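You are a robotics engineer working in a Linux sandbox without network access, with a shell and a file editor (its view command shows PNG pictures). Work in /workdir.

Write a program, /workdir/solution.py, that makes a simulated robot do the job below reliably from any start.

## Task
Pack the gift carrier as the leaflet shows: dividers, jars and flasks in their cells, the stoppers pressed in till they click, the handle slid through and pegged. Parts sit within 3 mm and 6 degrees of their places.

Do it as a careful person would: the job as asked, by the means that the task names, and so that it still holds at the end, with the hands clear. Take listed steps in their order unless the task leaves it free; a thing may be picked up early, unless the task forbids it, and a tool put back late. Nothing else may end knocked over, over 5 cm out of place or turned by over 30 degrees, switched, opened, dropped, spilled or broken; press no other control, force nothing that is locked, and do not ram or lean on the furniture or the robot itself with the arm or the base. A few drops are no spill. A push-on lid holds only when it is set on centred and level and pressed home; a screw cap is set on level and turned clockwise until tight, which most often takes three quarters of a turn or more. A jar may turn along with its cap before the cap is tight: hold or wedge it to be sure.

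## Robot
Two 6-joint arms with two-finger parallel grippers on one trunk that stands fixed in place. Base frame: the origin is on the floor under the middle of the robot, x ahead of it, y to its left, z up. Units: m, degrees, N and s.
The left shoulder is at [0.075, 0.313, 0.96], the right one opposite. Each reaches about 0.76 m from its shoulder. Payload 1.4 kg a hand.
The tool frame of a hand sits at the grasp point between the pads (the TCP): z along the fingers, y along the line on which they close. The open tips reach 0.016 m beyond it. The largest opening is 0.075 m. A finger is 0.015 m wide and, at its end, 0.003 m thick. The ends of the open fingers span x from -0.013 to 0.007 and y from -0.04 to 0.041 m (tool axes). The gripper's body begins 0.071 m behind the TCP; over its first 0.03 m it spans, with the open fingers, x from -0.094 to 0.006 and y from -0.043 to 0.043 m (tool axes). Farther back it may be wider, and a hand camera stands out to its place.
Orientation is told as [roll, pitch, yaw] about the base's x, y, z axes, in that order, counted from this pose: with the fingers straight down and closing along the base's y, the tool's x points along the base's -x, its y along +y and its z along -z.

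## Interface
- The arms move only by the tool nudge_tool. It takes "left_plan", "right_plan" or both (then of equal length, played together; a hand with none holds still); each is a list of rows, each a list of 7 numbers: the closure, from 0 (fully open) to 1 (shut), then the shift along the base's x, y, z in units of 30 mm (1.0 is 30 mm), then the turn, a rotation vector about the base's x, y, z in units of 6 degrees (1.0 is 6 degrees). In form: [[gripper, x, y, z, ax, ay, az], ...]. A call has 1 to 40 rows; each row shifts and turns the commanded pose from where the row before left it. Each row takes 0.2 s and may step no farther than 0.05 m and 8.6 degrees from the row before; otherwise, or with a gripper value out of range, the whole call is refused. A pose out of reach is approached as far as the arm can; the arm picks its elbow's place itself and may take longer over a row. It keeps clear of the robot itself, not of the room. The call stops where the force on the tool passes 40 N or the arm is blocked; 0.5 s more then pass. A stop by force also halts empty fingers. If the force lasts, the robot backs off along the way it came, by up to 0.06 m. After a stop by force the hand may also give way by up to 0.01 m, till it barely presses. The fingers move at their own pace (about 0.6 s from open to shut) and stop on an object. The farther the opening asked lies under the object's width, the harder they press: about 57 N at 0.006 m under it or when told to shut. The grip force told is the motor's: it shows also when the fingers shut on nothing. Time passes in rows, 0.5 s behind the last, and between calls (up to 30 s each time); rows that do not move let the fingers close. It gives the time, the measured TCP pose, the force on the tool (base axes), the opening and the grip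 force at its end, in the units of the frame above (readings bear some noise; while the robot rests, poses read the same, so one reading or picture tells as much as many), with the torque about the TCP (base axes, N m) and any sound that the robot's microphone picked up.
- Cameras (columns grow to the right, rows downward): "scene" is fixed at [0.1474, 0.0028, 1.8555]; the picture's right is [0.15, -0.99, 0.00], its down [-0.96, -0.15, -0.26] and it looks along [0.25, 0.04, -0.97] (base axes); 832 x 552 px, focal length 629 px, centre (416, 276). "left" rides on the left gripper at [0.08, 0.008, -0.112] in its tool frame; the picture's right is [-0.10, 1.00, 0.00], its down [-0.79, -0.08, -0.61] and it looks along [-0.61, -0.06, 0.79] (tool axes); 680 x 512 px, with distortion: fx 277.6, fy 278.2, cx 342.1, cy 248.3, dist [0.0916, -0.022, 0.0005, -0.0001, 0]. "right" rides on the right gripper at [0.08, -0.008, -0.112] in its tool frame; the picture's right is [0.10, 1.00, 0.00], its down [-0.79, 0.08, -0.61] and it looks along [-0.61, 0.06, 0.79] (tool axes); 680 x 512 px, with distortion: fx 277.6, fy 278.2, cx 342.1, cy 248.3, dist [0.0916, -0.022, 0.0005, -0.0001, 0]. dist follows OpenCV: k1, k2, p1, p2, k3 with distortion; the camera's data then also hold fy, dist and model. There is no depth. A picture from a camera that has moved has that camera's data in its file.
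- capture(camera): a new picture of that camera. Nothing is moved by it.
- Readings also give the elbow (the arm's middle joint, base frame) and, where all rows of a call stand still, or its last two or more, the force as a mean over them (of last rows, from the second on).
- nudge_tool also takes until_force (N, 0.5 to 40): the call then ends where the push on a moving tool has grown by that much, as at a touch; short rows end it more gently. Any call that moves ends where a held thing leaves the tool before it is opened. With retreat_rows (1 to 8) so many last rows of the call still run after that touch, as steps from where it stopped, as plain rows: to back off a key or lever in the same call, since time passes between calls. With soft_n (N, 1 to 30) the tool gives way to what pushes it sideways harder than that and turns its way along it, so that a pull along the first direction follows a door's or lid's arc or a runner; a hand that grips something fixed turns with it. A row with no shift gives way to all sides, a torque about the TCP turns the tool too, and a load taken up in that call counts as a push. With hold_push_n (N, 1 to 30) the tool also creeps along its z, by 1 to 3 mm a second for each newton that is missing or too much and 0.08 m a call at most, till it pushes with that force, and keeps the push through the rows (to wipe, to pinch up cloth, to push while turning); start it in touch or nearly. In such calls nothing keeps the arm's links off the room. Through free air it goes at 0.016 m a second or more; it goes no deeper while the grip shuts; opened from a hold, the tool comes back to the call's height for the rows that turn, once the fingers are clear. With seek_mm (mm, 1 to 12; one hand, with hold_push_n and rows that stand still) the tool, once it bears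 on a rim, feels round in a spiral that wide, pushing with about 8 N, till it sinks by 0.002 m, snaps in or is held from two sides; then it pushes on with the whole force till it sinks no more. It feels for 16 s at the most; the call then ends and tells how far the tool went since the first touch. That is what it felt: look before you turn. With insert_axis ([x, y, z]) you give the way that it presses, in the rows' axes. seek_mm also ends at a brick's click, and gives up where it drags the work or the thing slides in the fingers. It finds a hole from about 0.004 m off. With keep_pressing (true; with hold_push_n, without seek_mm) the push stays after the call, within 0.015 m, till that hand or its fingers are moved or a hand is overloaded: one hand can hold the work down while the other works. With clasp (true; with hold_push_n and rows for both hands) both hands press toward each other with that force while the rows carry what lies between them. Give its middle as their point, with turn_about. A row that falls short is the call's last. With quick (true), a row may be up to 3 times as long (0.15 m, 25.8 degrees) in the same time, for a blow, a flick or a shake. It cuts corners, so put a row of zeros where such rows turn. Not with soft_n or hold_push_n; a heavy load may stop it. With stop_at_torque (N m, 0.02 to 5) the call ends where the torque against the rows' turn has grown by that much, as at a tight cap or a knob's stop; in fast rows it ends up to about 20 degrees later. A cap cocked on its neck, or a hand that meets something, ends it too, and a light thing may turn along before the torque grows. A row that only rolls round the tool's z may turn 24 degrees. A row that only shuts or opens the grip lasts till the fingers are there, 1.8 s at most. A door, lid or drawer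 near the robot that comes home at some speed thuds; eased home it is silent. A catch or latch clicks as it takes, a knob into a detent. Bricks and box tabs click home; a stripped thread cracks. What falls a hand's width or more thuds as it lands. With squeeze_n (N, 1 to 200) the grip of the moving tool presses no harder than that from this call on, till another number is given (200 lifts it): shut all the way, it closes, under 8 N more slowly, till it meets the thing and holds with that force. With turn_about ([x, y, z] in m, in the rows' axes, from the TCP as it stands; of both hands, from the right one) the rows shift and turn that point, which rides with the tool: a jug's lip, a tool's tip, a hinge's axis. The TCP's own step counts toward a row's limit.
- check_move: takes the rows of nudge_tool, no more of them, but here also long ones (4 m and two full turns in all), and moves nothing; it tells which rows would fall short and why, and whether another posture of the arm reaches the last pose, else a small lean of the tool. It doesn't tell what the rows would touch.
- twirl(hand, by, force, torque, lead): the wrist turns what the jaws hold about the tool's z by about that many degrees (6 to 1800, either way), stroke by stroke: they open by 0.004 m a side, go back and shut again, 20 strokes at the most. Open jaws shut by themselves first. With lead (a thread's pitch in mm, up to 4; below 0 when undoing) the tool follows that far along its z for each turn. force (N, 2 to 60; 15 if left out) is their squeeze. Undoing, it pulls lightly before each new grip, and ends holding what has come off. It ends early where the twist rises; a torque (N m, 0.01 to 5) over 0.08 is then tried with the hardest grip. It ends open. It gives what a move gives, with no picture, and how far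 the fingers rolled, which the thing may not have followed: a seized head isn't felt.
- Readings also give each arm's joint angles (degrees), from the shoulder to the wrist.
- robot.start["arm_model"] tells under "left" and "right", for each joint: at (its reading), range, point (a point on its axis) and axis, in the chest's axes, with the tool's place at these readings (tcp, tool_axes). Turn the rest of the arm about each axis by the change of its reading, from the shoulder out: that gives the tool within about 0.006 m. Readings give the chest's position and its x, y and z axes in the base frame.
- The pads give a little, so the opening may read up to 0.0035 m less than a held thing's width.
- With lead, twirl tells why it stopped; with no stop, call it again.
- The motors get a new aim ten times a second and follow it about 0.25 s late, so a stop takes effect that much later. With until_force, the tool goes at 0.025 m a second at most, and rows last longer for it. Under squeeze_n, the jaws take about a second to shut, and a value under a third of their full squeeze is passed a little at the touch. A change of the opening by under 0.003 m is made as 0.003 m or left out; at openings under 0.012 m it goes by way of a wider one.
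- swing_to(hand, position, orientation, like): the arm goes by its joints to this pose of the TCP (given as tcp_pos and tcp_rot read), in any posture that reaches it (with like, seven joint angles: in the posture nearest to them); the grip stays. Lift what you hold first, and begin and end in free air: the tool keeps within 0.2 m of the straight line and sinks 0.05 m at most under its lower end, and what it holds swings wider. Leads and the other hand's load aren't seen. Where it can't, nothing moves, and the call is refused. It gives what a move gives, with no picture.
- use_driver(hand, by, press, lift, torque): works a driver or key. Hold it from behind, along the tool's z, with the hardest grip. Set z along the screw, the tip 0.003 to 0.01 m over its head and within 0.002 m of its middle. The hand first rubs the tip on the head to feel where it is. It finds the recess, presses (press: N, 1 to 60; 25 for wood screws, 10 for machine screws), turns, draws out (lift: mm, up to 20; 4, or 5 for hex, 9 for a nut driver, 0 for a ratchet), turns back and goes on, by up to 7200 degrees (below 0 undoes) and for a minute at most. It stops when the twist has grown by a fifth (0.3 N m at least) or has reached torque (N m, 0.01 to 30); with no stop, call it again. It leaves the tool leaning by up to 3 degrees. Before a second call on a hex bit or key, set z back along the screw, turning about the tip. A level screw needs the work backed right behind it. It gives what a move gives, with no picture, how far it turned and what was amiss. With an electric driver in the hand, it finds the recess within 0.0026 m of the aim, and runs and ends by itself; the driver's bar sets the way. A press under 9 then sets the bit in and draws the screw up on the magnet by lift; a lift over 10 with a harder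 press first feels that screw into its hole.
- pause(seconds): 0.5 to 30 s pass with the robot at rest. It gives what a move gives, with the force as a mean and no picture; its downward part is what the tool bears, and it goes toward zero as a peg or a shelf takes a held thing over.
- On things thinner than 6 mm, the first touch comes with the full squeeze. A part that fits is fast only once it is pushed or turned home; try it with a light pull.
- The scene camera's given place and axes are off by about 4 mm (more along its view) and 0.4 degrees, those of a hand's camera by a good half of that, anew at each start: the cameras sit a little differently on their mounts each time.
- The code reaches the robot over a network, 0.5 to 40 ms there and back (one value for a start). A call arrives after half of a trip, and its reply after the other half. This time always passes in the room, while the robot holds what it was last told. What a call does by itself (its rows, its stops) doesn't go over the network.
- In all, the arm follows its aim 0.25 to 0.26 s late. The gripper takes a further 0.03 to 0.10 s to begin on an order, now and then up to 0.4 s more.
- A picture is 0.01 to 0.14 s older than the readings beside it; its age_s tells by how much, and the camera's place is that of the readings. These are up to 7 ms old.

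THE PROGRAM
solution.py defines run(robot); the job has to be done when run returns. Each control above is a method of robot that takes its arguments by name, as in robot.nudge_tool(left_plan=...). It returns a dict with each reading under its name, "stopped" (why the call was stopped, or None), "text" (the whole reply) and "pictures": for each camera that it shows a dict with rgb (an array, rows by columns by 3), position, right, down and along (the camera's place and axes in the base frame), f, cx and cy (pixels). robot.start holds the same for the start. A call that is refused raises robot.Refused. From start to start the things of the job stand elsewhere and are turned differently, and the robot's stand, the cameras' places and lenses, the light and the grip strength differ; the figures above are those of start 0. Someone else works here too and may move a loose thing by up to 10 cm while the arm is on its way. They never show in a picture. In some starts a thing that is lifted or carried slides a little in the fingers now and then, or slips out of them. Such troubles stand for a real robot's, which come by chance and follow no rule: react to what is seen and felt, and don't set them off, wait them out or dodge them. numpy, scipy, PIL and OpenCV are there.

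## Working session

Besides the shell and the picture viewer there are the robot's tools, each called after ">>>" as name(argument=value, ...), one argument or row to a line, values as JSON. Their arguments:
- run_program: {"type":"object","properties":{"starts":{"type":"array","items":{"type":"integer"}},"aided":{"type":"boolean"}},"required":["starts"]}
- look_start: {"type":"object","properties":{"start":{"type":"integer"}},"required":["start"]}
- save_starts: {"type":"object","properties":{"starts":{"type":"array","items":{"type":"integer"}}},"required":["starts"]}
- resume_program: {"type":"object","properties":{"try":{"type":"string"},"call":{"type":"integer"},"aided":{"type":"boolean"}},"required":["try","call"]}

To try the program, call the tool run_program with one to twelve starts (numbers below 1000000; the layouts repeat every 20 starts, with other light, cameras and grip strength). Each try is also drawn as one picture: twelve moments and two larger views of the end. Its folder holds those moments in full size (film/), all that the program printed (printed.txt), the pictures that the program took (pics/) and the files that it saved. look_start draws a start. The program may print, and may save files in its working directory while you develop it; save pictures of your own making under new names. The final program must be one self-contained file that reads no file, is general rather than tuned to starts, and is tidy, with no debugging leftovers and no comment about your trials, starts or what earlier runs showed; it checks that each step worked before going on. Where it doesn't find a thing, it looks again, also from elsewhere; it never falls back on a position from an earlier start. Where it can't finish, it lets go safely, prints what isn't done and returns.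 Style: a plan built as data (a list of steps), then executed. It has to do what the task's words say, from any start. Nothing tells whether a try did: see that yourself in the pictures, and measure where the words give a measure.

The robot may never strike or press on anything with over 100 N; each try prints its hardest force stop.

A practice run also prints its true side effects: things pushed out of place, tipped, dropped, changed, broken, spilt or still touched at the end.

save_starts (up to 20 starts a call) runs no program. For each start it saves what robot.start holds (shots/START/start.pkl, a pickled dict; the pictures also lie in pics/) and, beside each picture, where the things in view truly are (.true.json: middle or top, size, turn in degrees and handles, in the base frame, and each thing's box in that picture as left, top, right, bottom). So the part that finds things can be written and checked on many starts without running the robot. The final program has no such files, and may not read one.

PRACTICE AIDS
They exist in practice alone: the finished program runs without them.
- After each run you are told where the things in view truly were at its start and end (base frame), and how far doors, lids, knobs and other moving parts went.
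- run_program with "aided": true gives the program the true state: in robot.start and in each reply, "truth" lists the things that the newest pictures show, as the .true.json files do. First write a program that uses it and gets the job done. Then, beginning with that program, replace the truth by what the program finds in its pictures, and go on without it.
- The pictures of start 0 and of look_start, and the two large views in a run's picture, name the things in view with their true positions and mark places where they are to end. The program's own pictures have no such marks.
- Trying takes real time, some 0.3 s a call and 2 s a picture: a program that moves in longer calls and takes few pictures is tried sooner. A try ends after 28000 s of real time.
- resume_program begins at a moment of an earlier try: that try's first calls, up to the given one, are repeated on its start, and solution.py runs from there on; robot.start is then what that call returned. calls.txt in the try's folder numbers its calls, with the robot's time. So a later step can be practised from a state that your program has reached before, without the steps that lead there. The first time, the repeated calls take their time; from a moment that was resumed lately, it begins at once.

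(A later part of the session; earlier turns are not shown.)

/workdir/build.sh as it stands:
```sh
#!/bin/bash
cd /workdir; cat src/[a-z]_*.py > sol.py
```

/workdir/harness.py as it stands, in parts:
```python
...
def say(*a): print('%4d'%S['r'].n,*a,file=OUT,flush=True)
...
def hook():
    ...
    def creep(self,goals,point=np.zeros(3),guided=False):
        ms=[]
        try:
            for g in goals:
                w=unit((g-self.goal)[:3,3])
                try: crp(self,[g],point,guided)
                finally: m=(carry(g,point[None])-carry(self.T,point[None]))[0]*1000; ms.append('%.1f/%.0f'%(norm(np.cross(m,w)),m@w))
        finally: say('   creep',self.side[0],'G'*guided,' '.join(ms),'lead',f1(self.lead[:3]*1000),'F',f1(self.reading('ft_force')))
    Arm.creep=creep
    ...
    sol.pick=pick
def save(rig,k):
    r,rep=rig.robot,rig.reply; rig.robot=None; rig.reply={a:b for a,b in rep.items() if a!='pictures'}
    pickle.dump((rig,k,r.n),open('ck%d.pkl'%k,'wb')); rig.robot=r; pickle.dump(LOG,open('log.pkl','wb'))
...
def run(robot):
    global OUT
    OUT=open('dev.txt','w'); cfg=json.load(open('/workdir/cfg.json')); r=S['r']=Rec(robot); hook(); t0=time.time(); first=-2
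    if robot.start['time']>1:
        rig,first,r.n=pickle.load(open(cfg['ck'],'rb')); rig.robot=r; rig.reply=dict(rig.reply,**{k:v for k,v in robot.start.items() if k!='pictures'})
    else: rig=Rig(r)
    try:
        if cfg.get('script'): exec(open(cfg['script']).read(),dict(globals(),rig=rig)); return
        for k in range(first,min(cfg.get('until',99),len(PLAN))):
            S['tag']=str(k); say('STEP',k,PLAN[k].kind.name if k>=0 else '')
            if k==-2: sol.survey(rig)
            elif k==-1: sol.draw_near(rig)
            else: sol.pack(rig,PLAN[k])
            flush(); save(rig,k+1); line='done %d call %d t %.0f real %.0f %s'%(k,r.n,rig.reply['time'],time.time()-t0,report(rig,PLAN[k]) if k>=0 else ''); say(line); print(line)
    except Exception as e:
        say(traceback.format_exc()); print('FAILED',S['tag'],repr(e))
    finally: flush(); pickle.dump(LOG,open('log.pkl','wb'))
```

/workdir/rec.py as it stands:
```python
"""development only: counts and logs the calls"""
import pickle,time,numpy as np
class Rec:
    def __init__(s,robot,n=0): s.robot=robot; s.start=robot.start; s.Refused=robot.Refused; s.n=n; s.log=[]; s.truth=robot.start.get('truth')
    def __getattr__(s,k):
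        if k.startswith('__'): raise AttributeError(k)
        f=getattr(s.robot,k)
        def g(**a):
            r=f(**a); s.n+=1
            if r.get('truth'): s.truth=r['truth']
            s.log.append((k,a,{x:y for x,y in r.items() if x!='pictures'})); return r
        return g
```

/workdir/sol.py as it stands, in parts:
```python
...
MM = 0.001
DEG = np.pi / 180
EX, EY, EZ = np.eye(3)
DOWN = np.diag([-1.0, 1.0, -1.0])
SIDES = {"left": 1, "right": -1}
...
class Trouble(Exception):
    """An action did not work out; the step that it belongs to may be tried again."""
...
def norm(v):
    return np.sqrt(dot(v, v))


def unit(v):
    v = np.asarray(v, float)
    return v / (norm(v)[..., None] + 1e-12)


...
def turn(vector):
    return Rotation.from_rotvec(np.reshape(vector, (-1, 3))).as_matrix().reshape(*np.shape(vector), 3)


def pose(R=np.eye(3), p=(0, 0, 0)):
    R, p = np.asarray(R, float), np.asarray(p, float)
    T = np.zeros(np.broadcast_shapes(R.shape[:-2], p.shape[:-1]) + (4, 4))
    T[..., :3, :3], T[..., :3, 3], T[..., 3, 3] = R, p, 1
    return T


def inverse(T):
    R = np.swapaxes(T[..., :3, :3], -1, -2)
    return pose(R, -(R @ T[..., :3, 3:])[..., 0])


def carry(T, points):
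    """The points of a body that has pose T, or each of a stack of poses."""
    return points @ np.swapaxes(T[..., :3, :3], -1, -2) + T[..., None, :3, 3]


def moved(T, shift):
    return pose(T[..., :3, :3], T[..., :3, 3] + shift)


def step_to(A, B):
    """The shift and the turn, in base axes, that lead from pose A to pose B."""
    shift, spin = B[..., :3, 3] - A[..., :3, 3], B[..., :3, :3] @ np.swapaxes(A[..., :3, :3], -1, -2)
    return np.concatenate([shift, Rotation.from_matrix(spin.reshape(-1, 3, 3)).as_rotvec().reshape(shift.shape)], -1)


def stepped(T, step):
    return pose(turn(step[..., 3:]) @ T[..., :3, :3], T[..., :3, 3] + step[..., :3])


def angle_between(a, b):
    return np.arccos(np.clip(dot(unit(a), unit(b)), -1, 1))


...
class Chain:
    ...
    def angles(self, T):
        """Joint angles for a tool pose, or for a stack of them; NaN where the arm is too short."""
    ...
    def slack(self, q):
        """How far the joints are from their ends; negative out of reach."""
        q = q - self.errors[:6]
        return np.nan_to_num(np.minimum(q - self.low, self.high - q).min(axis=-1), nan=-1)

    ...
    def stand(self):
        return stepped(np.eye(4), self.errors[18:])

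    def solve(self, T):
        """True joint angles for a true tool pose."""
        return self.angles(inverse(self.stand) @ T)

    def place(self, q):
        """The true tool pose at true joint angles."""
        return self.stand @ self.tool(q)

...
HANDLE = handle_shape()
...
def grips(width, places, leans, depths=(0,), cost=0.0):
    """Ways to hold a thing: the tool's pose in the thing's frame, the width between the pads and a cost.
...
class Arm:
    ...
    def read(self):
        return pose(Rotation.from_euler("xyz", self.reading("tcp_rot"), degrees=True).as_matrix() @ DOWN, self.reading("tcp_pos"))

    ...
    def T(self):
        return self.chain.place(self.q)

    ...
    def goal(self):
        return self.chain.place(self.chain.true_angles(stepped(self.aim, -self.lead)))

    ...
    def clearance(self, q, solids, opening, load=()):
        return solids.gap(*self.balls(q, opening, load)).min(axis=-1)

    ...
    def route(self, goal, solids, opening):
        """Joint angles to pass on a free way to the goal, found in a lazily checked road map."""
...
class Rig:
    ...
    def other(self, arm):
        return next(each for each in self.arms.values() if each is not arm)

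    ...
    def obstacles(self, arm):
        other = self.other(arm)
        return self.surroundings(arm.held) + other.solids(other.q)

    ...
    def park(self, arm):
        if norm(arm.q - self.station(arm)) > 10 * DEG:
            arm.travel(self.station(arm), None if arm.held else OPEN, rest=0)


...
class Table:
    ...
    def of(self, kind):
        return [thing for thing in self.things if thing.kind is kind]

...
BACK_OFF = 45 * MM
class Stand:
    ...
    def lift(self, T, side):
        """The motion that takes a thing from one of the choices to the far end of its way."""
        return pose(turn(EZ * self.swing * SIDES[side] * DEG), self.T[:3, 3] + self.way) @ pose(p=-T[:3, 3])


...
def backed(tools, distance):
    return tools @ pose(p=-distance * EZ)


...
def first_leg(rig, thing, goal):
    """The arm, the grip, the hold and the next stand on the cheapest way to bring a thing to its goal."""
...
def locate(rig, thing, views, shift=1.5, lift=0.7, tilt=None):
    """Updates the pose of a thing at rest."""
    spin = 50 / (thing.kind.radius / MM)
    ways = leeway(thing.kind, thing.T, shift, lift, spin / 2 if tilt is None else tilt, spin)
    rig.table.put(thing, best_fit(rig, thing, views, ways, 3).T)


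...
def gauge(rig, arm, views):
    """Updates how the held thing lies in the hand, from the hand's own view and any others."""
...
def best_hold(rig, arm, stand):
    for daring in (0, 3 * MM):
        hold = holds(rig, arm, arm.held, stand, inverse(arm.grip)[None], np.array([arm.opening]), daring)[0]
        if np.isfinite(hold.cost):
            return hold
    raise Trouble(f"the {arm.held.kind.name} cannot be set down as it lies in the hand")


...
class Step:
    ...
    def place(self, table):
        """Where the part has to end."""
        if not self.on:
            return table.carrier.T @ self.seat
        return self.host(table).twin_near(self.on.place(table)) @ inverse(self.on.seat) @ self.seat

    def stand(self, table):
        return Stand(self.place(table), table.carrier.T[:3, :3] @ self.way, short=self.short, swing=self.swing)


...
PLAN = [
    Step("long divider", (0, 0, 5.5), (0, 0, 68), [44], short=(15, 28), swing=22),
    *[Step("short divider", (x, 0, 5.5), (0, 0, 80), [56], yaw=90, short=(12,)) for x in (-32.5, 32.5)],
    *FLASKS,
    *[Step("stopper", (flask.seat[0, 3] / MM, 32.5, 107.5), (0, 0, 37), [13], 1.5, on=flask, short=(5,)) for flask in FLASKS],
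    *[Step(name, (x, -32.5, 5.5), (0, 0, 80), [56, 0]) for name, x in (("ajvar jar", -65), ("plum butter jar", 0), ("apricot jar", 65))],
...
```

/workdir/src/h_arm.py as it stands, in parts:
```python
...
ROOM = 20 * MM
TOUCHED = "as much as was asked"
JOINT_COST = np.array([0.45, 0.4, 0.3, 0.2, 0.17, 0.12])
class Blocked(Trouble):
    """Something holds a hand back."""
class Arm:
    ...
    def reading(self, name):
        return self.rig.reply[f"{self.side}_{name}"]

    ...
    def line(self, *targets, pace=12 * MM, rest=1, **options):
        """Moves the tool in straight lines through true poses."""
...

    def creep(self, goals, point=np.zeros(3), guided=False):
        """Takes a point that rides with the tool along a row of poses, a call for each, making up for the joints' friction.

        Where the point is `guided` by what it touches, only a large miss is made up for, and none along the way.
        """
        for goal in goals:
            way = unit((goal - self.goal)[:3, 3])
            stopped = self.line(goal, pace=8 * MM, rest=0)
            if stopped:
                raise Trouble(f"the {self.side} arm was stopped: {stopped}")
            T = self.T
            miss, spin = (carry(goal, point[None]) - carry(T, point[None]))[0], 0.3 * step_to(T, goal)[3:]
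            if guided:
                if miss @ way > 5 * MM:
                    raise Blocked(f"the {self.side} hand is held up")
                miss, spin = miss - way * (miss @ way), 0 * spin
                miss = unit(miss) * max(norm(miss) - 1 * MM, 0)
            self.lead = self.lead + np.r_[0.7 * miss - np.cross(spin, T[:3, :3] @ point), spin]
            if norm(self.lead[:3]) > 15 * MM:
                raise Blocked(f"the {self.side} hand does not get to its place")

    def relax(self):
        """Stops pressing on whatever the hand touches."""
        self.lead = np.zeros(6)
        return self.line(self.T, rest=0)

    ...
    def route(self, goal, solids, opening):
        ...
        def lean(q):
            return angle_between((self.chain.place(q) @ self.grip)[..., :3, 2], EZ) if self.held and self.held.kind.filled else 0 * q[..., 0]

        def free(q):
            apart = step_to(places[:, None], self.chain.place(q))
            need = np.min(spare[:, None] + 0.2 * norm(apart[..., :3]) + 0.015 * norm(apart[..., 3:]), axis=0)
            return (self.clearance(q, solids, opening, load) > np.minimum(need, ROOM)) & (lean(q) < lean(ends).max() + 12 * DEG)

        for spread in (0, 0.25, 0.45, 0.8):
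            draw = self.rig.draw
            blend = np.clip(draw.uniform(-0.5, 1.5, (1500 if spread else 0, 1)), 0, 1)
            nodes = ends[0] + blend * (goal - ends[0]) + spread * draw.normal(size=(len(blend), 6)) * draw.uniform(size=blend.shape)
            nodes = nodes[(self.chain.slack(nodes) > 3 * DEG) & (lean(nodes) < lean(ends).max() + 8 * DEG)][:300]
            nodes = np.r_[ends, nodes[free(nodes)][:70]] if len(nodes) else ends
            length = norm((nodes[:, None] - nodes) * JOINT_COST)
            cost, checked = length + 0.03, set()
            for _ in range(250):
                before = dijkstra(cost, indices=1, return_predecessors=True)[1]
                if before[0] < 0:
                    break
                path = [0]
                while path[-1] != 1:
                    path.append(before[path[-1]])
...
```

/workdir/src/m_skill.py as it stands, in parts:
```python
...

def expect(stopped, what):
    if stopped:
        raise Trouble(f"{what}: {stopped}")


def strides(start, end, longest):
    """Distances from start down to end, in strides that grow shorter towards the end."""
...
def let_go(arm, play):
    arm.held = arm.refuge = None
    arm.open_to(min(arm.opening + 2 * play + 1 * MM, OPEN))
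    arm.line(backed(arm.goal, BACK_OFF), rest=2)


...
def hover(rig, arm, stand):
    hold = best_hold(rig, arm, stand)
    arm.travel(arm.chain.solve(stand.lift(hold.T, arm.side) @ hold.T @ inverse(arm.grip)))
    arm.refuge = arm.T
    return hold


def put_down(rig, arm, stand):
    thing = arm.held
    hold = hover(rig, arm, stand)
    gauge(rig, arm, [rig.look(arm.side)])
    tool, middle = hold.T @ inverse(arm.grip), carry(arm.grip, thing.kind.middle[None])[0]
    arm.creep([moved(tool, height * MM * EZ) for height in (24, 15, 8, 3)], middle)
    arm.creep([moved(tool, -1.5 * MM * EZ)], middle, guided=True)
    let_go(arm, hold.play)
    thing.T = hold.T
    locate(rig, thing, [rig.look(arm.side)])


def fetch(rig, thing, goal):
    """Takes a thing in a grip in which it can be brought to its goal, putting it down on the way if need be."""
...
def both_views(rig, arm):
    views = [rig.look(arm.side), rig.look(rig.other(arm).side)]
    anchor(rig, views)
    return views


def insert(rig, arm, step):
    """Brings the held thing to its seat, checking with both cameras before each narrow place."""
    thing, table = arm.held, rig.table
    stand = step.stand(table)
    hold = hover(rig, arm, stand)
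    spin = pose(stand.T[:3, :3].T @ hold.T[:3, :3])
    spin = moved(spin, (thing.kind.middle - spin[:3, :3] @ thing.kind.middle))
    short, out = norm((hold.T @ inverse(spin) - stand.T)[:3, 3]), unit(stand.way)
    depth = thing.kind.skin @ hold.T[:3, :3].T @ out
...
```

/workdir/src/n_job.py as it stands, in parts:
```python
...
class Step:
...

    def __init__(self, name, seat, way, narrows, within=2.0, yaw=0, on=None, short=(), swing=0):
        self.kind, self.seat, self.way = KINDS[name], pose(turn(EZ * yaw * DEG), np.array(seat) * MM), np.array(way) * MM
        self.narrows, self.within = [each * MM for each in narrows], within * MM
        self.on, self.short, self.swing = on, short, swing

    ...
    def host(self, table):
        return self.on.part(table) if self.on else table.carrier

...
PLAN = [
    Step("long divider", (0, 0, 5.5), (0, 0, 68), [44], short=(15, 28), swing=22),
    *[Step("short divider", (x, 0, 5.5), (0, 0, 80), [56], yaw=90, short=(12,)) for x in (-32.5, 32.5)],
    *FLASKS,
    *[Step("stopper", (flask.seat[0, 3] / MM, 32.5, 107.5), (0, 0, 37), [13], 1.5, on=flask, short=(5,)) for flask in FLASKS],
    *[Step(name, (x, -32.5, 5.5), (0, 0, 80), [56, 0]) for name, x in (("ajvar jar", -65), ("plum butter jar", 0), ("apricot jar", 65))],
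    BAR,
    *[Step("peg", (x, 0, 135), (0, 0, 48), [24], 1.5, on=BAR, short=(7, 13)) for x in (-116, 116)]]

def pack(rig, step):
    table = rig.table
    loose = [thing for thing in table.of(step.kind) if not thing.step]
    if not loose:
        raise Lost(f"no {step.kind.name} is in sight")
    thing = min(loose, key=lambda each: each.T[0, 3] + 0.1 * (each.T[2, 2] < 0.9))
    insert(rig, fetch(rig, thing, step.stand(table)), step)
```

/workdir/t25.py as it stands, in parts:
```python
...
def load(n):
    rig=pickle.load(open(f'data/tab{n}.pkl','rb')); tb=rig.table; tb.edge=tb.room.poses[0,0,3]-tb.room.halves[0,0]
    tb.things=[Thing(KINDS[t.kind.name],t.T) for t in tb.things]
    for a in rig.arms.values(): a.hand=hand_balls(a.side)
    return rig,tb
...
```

```bash
cd /workdir; cat > t28.py <<'E'
from harness import *
import sys
np.set_printoptions(precision=2,suppress=True,linewidth=200,floatmode='fixed',sign=' ')
d=sys.argv[1]; rig,_,_=pickle.load(open(d+'/ck0.pkl','rb')); L=pickle.load(open(d+'/log.pkl','rb')); prev={}
for l in L:
    c=rig.arms[l['side']].chain; qa=c.angles(l['aim']); qr=c.angles(l['read']); q0=c.angles(l['a0'])
    if int(sys.argv[2])<=l['n']<=int(sys.argv[3]) and l['side'][0]==sys.argv[4]:
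        print(l['n'],len(l['aims']),'daim',((qa-q0)/DEG).clip(-9,9)[:5],'e',((qa-qr)/DEG)[:5],'dA',(step_to(l['a0'],l['aim'])*U)[:3].round(1),'E',(step_to(l['read'],l['aim'])*U)[:3].round(1),'q3 %.0f'%(qr[2]/DEG))
    prev[l['side']]=qr
E
python t28.py runs/014_start18 182 196 l;  python t28.py runs/014_start18 80 95 r; grep -A12 "STEP 1" runs/014_start18/dev.txt | head -0; grep -h creep runs/014_start3/dev.txt | cut -c1-100 | head -40
```

```text
185 2 daim [ 0.19 -0.05  0.18 -0.25 -0.40] e [ 0.08  0.18 -0.62  0.13 -1.46] dA [ 0.70  0.00  0.00] E [ 0.10 -4.00  3.10] q3 49
186 2 daim [-0.16  0.23  0.41 -0.86 -0.41] e [ 0.03  0.31 -0.47 -0.36 -1.36] dA [ 0.00 -2.90 -2.90] E [ 1.00 -4.80  1.50] q3 50
187 2 daim [-0.09  0.28  0.65 -1.11 -0.27] e [ 0.08 -0.02  0.29 -0.90 -1.43] dA [ 0.70 -2.20 -4.50] E [ 0.50 -4.30  0.70] q3 50
188 2 daim [ 0.06 -0.16  1.40 -1.33 -0.22] e [ 0.13 -0.06 -0.47 -0.30 -1.63] dA [-0.10 -0.10 -4.70] E [ 1.10 -4.80  4.70] q3 52
189 2 daim [ 0.06  0.00  0.39 -0.52 -0.22] e [-0.04 -0.19  0.02 -0.57 -1.48] dA [ 0.40 -0.50 -1.40] E [-0.20 -5.00  3.30] q3 52
192 2 daim [ 0.20 -0.19  1.24 -1.19 -0.15] e [ 0.09 -0.25 -0.65 -0.41 -1.45] dA [ 0.80  1.00 -3.80] E [ 2.40 -5.40  6.80] q3 53
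193 2 daim [ 0.11  0.26 -0.02 -0.38 -0.08] e [ 0.04 -0.04 -0.59 -0.38 -1.41] dA [ 1.90 -0.40 -1.60] E [ 1.90 -5.40  4.90] q3 53
194 2 daim [ 0.02 -0.05  1.60 -1.60 -0.04] e [-0.06 -0.07 -0.22 -0.79 -1.34] dA [-0.10  0.20 -6.60] E [ 1.20 -5.80  3.50] q3 55
195 3 daim [-0.01  0.25  2.55 -2.80  0.00] e [-0.02  0.13  0.01 -0.82 -1.32] dA [ -0.10  -0.00 -13.00] E [ 0.80 -4.90  0.80] q3 57
196 3 daim [-0.01  0.11  2.11 -2.22  0.00] e [-0.04  0.04  0.30 -0.99 -1.32] dA [ -0.70   0.40 -10.00] E [ 0.10 -4.70  0.20] q3 59
81 17 daim [-2.44 -1.73  2.39 -2.07  5.97] e [-0.16 -0.39  0.31 -0.42  0.40] dA [18.50 -3.90  0.80] E [ 1.20  0.60  1.40] q3 53
82 2 daim [-0.06  0.14  0.64 -0.93  0.11] e [-0.13 -0.31  0.51 -0.80  0.43] dA [ 0.80  0.40 -3.90] E [ 1.40  1.20 -0.00] q3 53
83 2 daim [ 0.02  0.16  0.75 -1.05  0.08] e [-0.02 -0.20  0.80 -1.07  0.38] dA [ 0.30  0.80 -4.50] E [ 0.40  1.40 -2.10] q3 54
84 2 daim [ 0.06  0.08  1.18 -1.32  0.05] e [ 0.04  0.05  0.35 -0.86  0.36] dA [-0.60  0.30 -5.80] E [ 0.70  2.30 -2.00] q3 55
85 2 daim [ 0.05  0.27  0.56 -0.88  0.03] e [-0.03  0.17  0.44 -0.90  0.45] dA [ 0.00  0.70 -4.50] E [ 0.60  1.80 -3.20] q3 56
88 2 daim [ 0.30 -0.53  2.31 -2.25 -0.35] e [ 0.02 -0.18  0.01 -0.49 -0.07] dA [-1.50  0.20 -6.10] E [ 2.00  1.60  1.30] q3 58
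89 2 daim [-0.07  0.15  0.01 -0.24 -0.11] e [ 0.04 -0.02 -0.03 -0.59 -0.20] dA [ 1.20 -0.10 -1.20] E [ 2.30  1.70  0.20] q3 59
90 3 daim [ 0.00  0.57  1.33 -1.95 -0.12] e [ 0.04  0.30  0.22 -1.06 -0.19] dA [ 0.50  0.10 -9.90] E [ 2.50  1.80 -3.20] q3 60
91 2 daim [ 0.01  0.41  0.91 -1.33 -0.00] e [ 0.01  0.24  0.18 -0.88 -0.12] dA [-0.00  0.10 -7.00] E [ 2.10  1.40 -2.60] q3 61
92 2 daim [ 0.01  0.25  0.50 -0.75 -0.00] e [ 0.07  0.15  0.32 -1.01 -0.19] dA [-0.00  0.00 -4.00] E [ 1.90  1.60 -2.50] q3 61
93 2 daim [ 0.01  0.26  0.48 -0.74 -0.00] e [ 0.04  0.27  0.05 -0.77 -0.12] dA [-0.00  0.00 -4.00] E [ 2.10  1.70 -2.20] q3 62
94 2 daim [ 0.01  0.28  0.46 -0.74 -0.00] e [ 0.09  0.52 -0.14 -0.70 -0.14] dA [-0.00  0.00 -4.00] E [ 2.00  2.10 -3.30] q3 62
95 0 daim [ 0.00  0.00  0.00  0.00  0.00] e [ 0.05  0.52 -0.43 -0.15 -0.15] dA [ 0.00  0.00  0.00] E [ 1.60  1.30 -2.10] q3 63
  59    creep l  1.8/-0 0.6/0 0.6/0 0.6/-0 0.8/0 0.4/0 lead 2.0 0.1 -0.6 F 0.3 0.3 2.4
  74    creep r  0.8/2 0.7/1 1.0/1 0.7/-0 0.6/-0 0.7/0 lead 0.2 -1.9 -2.4 F -0.1 0.8 1.2
  81    creep r  0.4/0 lead 0.3 -0.2 0.3 F -1.5 -2.0 -2.4
  85    creep r  1.4/0 0.3/1 1.3/2 0.3/1 lead 0.4 -0.3 -2.8 F -0.1 0.5 1.9
  89    creep r  0.5/0 0.9/-0 lead 0.2 -0.0 -2.7 F -1.3 -0.6 1.3
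  95    creep r G 0.6/-0 0.5/1 0.6/0 0.6/0 0.6/-0 0.3/1 lead 0.2 -0.0 -2.7 F -0.1 -0.4 5.3
 108    creep r  1.5/2 1.0/1 0.4/1 0.5/0 0.9/-0 0.4/-0 lead -1.2 1.8 -2.3 F 0.0 -0.6 2.4
 115    creep r  4.3/2 lead -3.2 -0.1 -1.0 F -5.3 -5.2 -2.0
 119    creep r  3.1/-0 1.7/1 0.6/1 0.3/0 lead -1.2 2.9 -1.9 F 1.3 0.9 0.6
 123    creep r  1.4/1 0.8/-1 lead -1.3 2.7 -2.0 F 1.2 0.8 1.5
 130    creep r G 0.8/0 0.7/1 0.9/2 0.8/0 0.8/1 0.8/1 1.1/1 lead -1.4 2.8 -2.0 F -0.6 -0.2 1.5
 143    creep r  3.8/2 1.7/2 0.4/1 0.1/1 1.0/-1 0.7/-0 lead -1.6 2.8 -3.0 F -0.7 -0.6 1.2
 150    creep r  1.9/1 lead -1.4 0.2 -0.7 F -5.4 -4.9 -1.5
 154    creep r  1.8/2 1.0/1 0.4/1 0.3/-0 lead -0.0 1.6 -2.9 F 0.7 -0.4 1.5
 158    creep r  0.2/0 0.4/-0 lead -0.2 1.9 -2.9 F -0.2 -0.4 2.3
 165    creep r G 0.8/0 0.8/0 0.9/0 0.6/1 0.7/1 0.5/1 0.2/2 lead -0.2 1.9 -2.9 F -4.9 -3.4 5.6
 179    creep l  2.7/1 1.5/0 0.4/0 0.6/0 1.3/0 1.0/-0 lead 2.3 0.5 0.2 F -0.9 0.1 1.7
```

```bash
cd /workdir; python - <<'E'
p='/workdir/harness.py'; s=open(p).read()
s=s.replace("say(traceback.format_exc()); print(","say(traceback.format_exc()); save(rig,99); print(")
open(p,'w').write(s)
E
cat > t30.py <<'E'
from harness import *
import sys
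np.set_printoptions(precision=1,suppress=True,linewidth=200)
for d,k in (('runs/014_start3',3),('runs/014_start8',3),('runs/014_start16',0)):
    rig,_,_=pickle.load(open(d+'/ck%d.pkl'%k,'rb')); L=pickle.load(open(d+'/log.pkl','rb')); step=PLAN[k]; tb=rig.table
    th=min([t for t in tb.of(step.kind) if not t.step],key=lambda e:e.T[0,3]+.1*(e.T[2,2]<.9)); goal=step.stand(tb); arm,g,h,st=first_leg(rig,th,goal)
    for l in L: rig.reply[l['side']+'_tcp_pos']=l['read'][:3,3]; rig.reply[l['side']+'_tcp_rot']=Rotation.from_matrix(l['read'][:3,:3]@DOWN.T).as_euler('xyz',degrees=True)
    rig.reply[arm.side+'_opening']=th.kind.widths[g]; arm.held=th; arm.grip=inverse(th.kind.grips[g]); th.T=arm.T@arm.grip
    hold=best_hold(rig,arm,goal); q=arm.chain.solve(goal.lift(hold.T,arm.side)@hold.T@inverse(arm.grip)); load=carry(arm.grip,th.kind.skin)
    print(arm.q/DEG,q/DEG,th.T[:3,3]*1000); qs=np.linspace(arm.q,q,20); print(arm.clearance(qs,rig.obstacles(arm),arm.opening,load)*1000)
    print(angle_between((arm.chain.place(qs)@arm.grip)[:,:3,2],EZ)/DEG); print((arm.chain.place(qs)@arm.grip)[:,2,3]*1000)
    pickle.dump((rig,arm.side,q),open('data/route%s.pkl'%d[-2:],'wb'))
    for i in range(4):
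        t=time.time()
        try: print(len(arm.route(q,rig.obstacles(arm),arm.opening)),time.time()-t)
        except Trouble: print('no',time.time()-t)
E
python t30.py
```

```text
[  9.8 -80.  102.5  34.8   1.3  -1.3] [-41.1 -44.2  37.6  85.1 -33.7  67.7] [441.4 375.3 804.8]
[ 23.6  30.   30.   28.5   8.1  -9.4  -7.5  -2.7 -10.   -2.2  17.9  30.   30.   29.9  22.8  18.1  20.8  19.7  21.8   5.8]
[1.2 2.4 3.5 4.4 5.3 5.9 6.5 6.8 7.1 7.2 7.1 6.9 6.5 6.  5.4 4.6 3.7 2.6 1.5 0.2]
[804.8 807.9 811.  814.1 817.  819.9 822.6 825.2 827.6 829.9 832.1 834.1 835.9 837.6 839.2 840.7 842.2 843.5 844.8 846.1]
no 3.6623375415802
no 3.6929268836975098
no 3.6513593196868896
no 3.621467113494873
[ 10.  -60.4  79.5  30.7   0.4  -0.2] [-34.9 -43.5  38.3  78.7 -39.2  63.9] [544.9 414.  802. ]
[ 23.4  10.9 -11.5 -22.8 -14.4 -19.4 -16.1 -18.8 -15.6 -10.4  10.1  30.   23.3  19.6  13.8  10.7  15.   15.4  19.8   6. ]
[1.2 2.5 3.7 4.8 5.7 6.4 7.  7.4 7.7 7.8 7.7 7.5 7.1 6.5 5.8 5.  4.  2.8 1.5 0.1]
[802.  802.9 804.  805.3 806.8 808.5 810.3 812.3 814.3 816.6 818.9 821.3 823.9 826.7 829.5 832.6 835.8 839.3 842.9 846.8]
no 3.163691282272339
no 3.3726608753204346
no 3.195669412612915
no 3.0936167240142822
[  3.5 -29.7  29.6  90.3   7.  -84.8] [ 46.2 -52.1  62.2  74.    3.2 -22.9] [ 548.6 -256.4  803.5]
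[21.8 23.8 25.9 28.2 20.8 11.7  2.  -0.5 11.4 16.5 13.8 27.5 21.3 11.   4.6 -3.2 -1.4 -2.5 -1.8 16.1]
[0.3 0.4 0.5 0.7 0.8 0.9 1.  1.  1.1 1.1 1.1 1.1 1.  1.  0.9 0.8 0.6 0.5 0.3 0.1]
[803.5 805.7 807.8 809.9 811.9 813.9 815.8 817.7 819.5 821.2 822.8 824.4 825.9 827.4 828.8 830.1 831.3 832.5 833.6 834.6]
no 2.062509536743164
5 1.2569537162780762
5 1.2122647762298584
4 0.6365137100219727
```

```bash
cd /workdir; python - <<'E'
p='src/h_arm.py'; s=open(p).read()
a=s.index('        for spread in (0, 0.25, 0.45, 0.8):'); b=s.index('            length = norm((nodes[:, None]')
s=s[:a]+'''        for count, spread in ((0, 0), (30, 0), (60, 0.2), (80, 0.45), (80, 0.8)):
            draw = self.rig.draw
            blend, size = np.clip(draw.uniform(-0.7, 1.7, (900, 1)), 0, 1), draw.uniform(size=(900, 1))
            detours = size * draw.normal([-0.02, 0, 0.12, 0, 0, 0], [0.04, 0.04, 0.05, 0.1, 0.1, 0.3], (900, 6))
            nodes = self.chain.solve(stepped(self.chain.place(ends[0] + blend * (goal - ends[0])), detours))
            nodes = nodes + spread * size * draw.normal(size=nodes.shape) * (draw.uniform(size=size.shape) < 0.7)
            nodes = nodes[self.chain.slack(nodes) > 3 * DEG]
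            nodes = np.r_[ends, nodes[lean(nodes) < lean(ends).max() + 10 * DEG][:4 * count]]
            nodes = nodes[free(nodes) | (np.arange(len(nodes)) < 2)][:count + 2]
'''+s[b:]
s=s.replace("(lean(q) < lean(ends).max() + 12 * DEG)","(lean(q) < lean(ends).max() + 18 * DEG)")
open(p,'w').write(s)
E
./build.sh; python t30.py | grep -v '^\['
```

```text
4 0.6337690353393555
3 0.16194415092468262
3 0.3085136413574219
3 0.23606514930725098
4 0.5537948608398438
3 0.41394662857055664
4 0.4525032043457031
4 0.6169288158416748
no 2.7237727642059326
5 0.5839345455169678
no 2.568941116333008
no 2.68678617477417
```

```bash
cd /workdir; python - <<'E'
p='src/h_arm.py'; s=open(p).read()
a=s.index('    def creep(self'); b=s.index('    def relax(self')
s=s[:a]+'''    def creep(self, goals, point=np.zeros(3), give=0.0):
        """Takes a point that rides with the tool along a row of poses, a call for each, making up for the joints' friction.

        Where the point is guided by what it touches, it may `give` sideways by so much.
        """
        for goal in goals:
            way = unit((carry(goal, point[None]) - carry(self.goal, point[None]))[0])
            stopped = self.line(goal, pace=8 * MM, rest=0)
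            if stopped:
                raise Trouble(f"the {self.side} arm was stopped: {stopped}")
            T = self.T
            miss, spin = (carry(goal, point[None]) - carry(T, point[None]))[0], 0.3 * step_to(T, goal)[3:] * (not give)
            aside = miss - way * (miss @ way)
            change = 0.5 * way * (miss @ way) + 0.65 * unit(aside) * max(norm(aside) - give, 0)
            self.lead = self.lead + np.r_[change - np.cross(spin, T[:3, :3] @ point), spin]
            if self.reading("ft_force") @ way < -FIRM or norm(self.lead[:3]) > 18 * MM:
                raise Blocked(f"the {self.side} hand is held up")

'''+s[b:]
s=s.replace('TOUCHED = ','FIRM = 16\nTOUCHED = ')
s=s.replace("np.minimum(need, ROOM))","np.minimum(need, room))")
s=s.replace("for count, spread in ((0, 0), (30, 0), (60, 0.2), (80, 0.45), (80, 0.8)):","for count, spread, room in ((0, 0, ROOM), (30, 0, ROOM), (60, 0.2, ROOM), (70, 0.45, 0.7 * ROOM), (80, 0.8, ROOM / 2), (80, 0.1, ROOM / 3)):")
open(p,'w').write(s)

p='src/m_skill.py'; s=open(p).read()
s=s.replace("arm.creep([moved(tool, -1.5 * MM * EZ)], middle, guided=True)","arm.creep([moved(tool, -1 * MM * EZ)], middle, 1 * MM)")
a=s.index('def insert(')
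s=s[:a]+'''class Insertion:
    """Brings a held thing along its way to its seat; distances are counted back from there."""

    def __init__(self, rig, arm, step):
        self.rig, self.arm, self.step, self.thing = rig, arm, step, arm.held
        kind, stand = step.kind, step.stand(rig.table)
        self.hold = hover(rig, arm, stand)
        R = stand.T[:3, :3].T @ self.hold.T[:3, :3]
        self.twin, self.out = pose(R, kind.middle - R @ kind.middle), unit(stand.way)
        self.short, self.at = (self.hold.T @ inverse(self.twin) - stand.T)[:3, 3] @ self.out, norm(stand.way)
        depth = kind.skin @ self.hold.T[:3, :3].T @ self.out
        self.front, self.tip = kind.skin[depth < depth.min() + 25 * MM], kind.skin[depth < depth.min() + 1 * MM].mean(axis=0)

    def place(self, distance):
        return moved(self.step.place(self.rig.table) @ self.twin, self.out * distance)

    def tool(self, distance):
        return self.place(distance) @ inverse(self.arm.grip)

    def offset(self):
        """How far the thing's tip is from its seat along the way, and how far it is off the way."""
        miss = (carry(self.thing.T, self.tip[None]) - carry(self.place(0), self.tip[None]))[0]
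        return miss @ self.out, norm(np.cross(miss, self.out))

    def creep(self, goals, give=0.0):
        self.arm.creep(goals, carry(self.arm.grip, self.tip[None])[0], give)

    def advance(self, end, give=0.0):
        self.creep([self.tool(distance) for distance in strides(self.at, end, 14 * MM)], give)
        self.at = end

    def watch(self):
        ahead = np.array([self.tool(self.at), self.tool((self.at + self.short) / 2), self.tool(self.short),
                          backed(self.tool(self.short), BACK_OFF)])
        watch(self.rig, self.arm, carry(self.place(self.at - 10 * MM), self.front), ahead)

    def check(self):
        views = both_views(self.rig, self.arm)
        if self.step.on:
            locate(self.rig, self.step.host(self.rig.table), views, 0.7, 0.3, 0.2)
        gauge(self.rig, self.arm, views)

    def swing_in(self):
        hinge = pose(p=self.place(self.at)[:3, 3])
        turns = [hinge @ pose(turn(EZ * angle * DEG * SIDES[self.arm.side])) @ inverse(hinge) for angle in (23, 16, 11, 7, 3, 0)]
        self.creep([each @ self.tool(self.at) for each in turns])

    def line_up(self, narrow):
        """Stops just before a narrow place; tells whether the tip is in line with it."""
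        self.advance(max(narrow + 3 * MM, -0.7 * MM))
        return self.offset()[1] < self.step.within

    def pass_through(self, narrow):
        for attempt in range(7):
            if attempt or self.step.swing:
                self.check()
            try:
                if self.line_up(narrow):
                    return self.advance(max(narrow - 7 * MM, self.short - 1 * MM), 1 * MM)
            except Blocked:
                self.arm.relax()
            self.at = narrow + LEAD_IN
            expect(self.arm.line(self.tool(self.at), rest=2), f"drawing back the {self.step.kind.name}")
        raise Trouble(f"the {self.step.kind.name} does not go in")

    def perform(self):
        arm, step = self.arm, self.step
        for narrow in step.narrows:
            if narrow != step.narrows[0]:
                self.advance(narrow + LEAD_IN, 1 * MM)
            if narrow == step.narrows[0] or step.kind.shape is HANDLE:
                self.watch()
            self.check()
            if step.swing:
                self.swing_in()
            self.pass_through(narrow)
        for _ in range(4):
            if abs(self.offset()[0] - self.short) > 1.3 * MM:
                self.advance(self.short - 0.7 * MM, 1 * MM)
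        let_go(arm, self.hold.play)
        self.thing.T, self.thing.step = self.place(0), step
        locate(self.rig, self.thing, both_views(self.rig, arm), 1.5, 3, 1)
        self.rig.park(self.rig.other(arm))


'''
s=s.replace('''def expect(stopped''','''LEAD_IN = 24 * MM


def expect(stopped''')
open(p,'w').write(s)
p='src/n_job.py'; s=open(p).read()
s=s.replace("[56, 0]","[56, -4]").replace("swing=22","swing=32").replace("within=2.0","within=1.5").replace("[13], 1.5,","[13], 1.0,").replace("[24], 1.5,","[24], 1.0,")
s=s.replace("    insert(rig, fetch(rig, thing, step.stand(table)), step)","    Insertion(rig, fetch(rig, thing, step.stand(table)), step).perform()")
open(p,'w').write(s)
p='harness.py'; s=open(p).read()
s=s.replace("guided=False","guided=0.").replace("'G'*guided","'G'*bool(guided)")
open(p,'w').write(s)
E
./build.sh; echo '{"until":6,"ck":"AUTO"}' > cfg.json; python - <<'E'
p='/workdir/harness.py'; s=open(p).read()
s=s.replace("rig,first,r.n=pickle.load(open(cfg['ck'],'rb'));","rig,first,r.n=pickle.load(open(find_ck(robot.start),'rb')); cfg.update(cfg.get(str(first),{}));")
s=s.replace("def save(rig,k):","""def key(rep): return [round(x,4) for s in SIDES for x in rep[s+'_tcp_pos']]
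def find_ck(start):
    best=[]
    for l in open('/workdir/cks.txt'):
        path,k=l.split(' ',1); best.append((-np.abs(np.array(json.loads(k))-key(start)).max(),path))
    return max(best)[1]
def save(rig,k):
    open('/workdir/cks.txt','a').write('%s/ck%d.pkl %s\\n'%(os.getcwd(),k,json.dumps(key(rig.reply))))""")
open(p,'w').write(s)
import harness,pickle,glob,json
with open('/workdir/cks.txt','w') as f:
    for path in sorted(glob.glob('/workdir/runs/014_*/ck*.pkl')):
        rig=pickle.load(open(path,'rb'))[0]; f.write('%s %s\n'%(path,json.dumps(harness.key(rig.reply))))
r=pickle.load(open('/workdir/runs/011_start8/e1.pkl','rb'))
E
wc -l cks.txt
```

```text
17 cks.txt
```

>>> resume_program(
  try="014_start18",
  call=169,
  aided=true,
)

```text
start 18: the program ran to its end; ended at 433 s after 115 calls; force stops 0; side effects: none; picture: runs/015_start18/film.png
truly, at the start (base frame, m): gift carrier middle [0.434, 0.046, 0.846], turned -88.0 degrees; long card divider middle [0.543, -0.221, 0.798], turned -91.0 degrees; carrier handle middle [0.393, -0.217, 0.787], turned -91.0 degrees; small ajvar jar middle [0.442, 0.289, 0.818], turned -73.0 degrees; brandy flask middle [0.525, 0.49, 0.827], turned -96.0 degrees; small plum butter jar middle [0.405, 0.483, 0.818], turned 160.0 degrees; brandy flask middle [0.524, 0.364, 0.827], turned -93.0 degrees; small apricot jar middle [0.424, 0.369, 0.818], turned -93.0 degrees; brandy flask middle [0.52, 0.276, 0.827], turned -93.0 degrees; short card divider middle [0.493, -0.22, 0.798], turned -91.0 degrees; handle peg middle [0.312, -0.283, 0.792], turned -154.0 degrees; short card divider middle [0.445, -0.219, 0.798], turned -91.0 degrees; handle peg middle [0.452, -0.334, 0.777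], turned -51.0 degrees; flask stopper middle [0.341, 0.248, 0.783], turned -176.0 degrees; flask stopper middle [0.339, 0.373, 0.784], turned -93.0 degrees; flask stopper middle [0.337, 0.507, 0.783], turned 43.0 degrees
truly, at the end (base frame, m): gift carrier middle [0.375, 0.06, 0.846], turned -89.0 degrees; long card divider middle [0.376, 0.06, 0.794], turned -89.0 degrees; carrier handle middle [0.393, -0.217, 0.787], turned -91.0 degrees; small ajvar jar middle [0.442, 0.289, 0.818], turned -73.0 degrees; brandy flask middle [0.406, 0.125, 0.823], turned -173.0 degrees; small plum butter jar middle [0.405, 0.483, 0.818], turned 160.0 degrees; brandy flask middle [0.408, 0.06, 0.823], turned -134.0 degrees; brandy flask middle [0.408, -0.006, 0.823], turned 154.0 degrees; short card divider middle [0.376, 0.028, 0.794], turned -180.0 degrees; handle peg middle [0.312, -0.282, 0.792], turned -154.0 degrees; short card divider middle [0.375, 0.093, 0.794], turned -179.0 degrees; handle peg middle [0.451, -0.332, 0.777], turned -51.0 degrees; flask stopper middle [0.341, 0.248, 0.783], turned -176.0 degrees; flask stopper middle [0.339, 0.373, 0.784], turned -93.0 degrees; preserves board middle [0.439, 0.368, 0.771], turned -93.0 degrees; gift carrier leaflet middle [0.726, 0.091, 0.893], turned -89.0 degrees
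done 3 call 208 t 338 real 49 mine 0.9 0.5 0.8 | true 1.5 -0.7 -0.0 tilt 0
done 4 call 246 t 385 real 102 mine -0.1 0.4 -0.0 | true 0.5 0.5 -0.0 tilt 0
done 5 call 284 t 433 real 159 mine -0.0 -0.2 -0.5 | true 0.5 -0.4 -0.0 tilt 0
```

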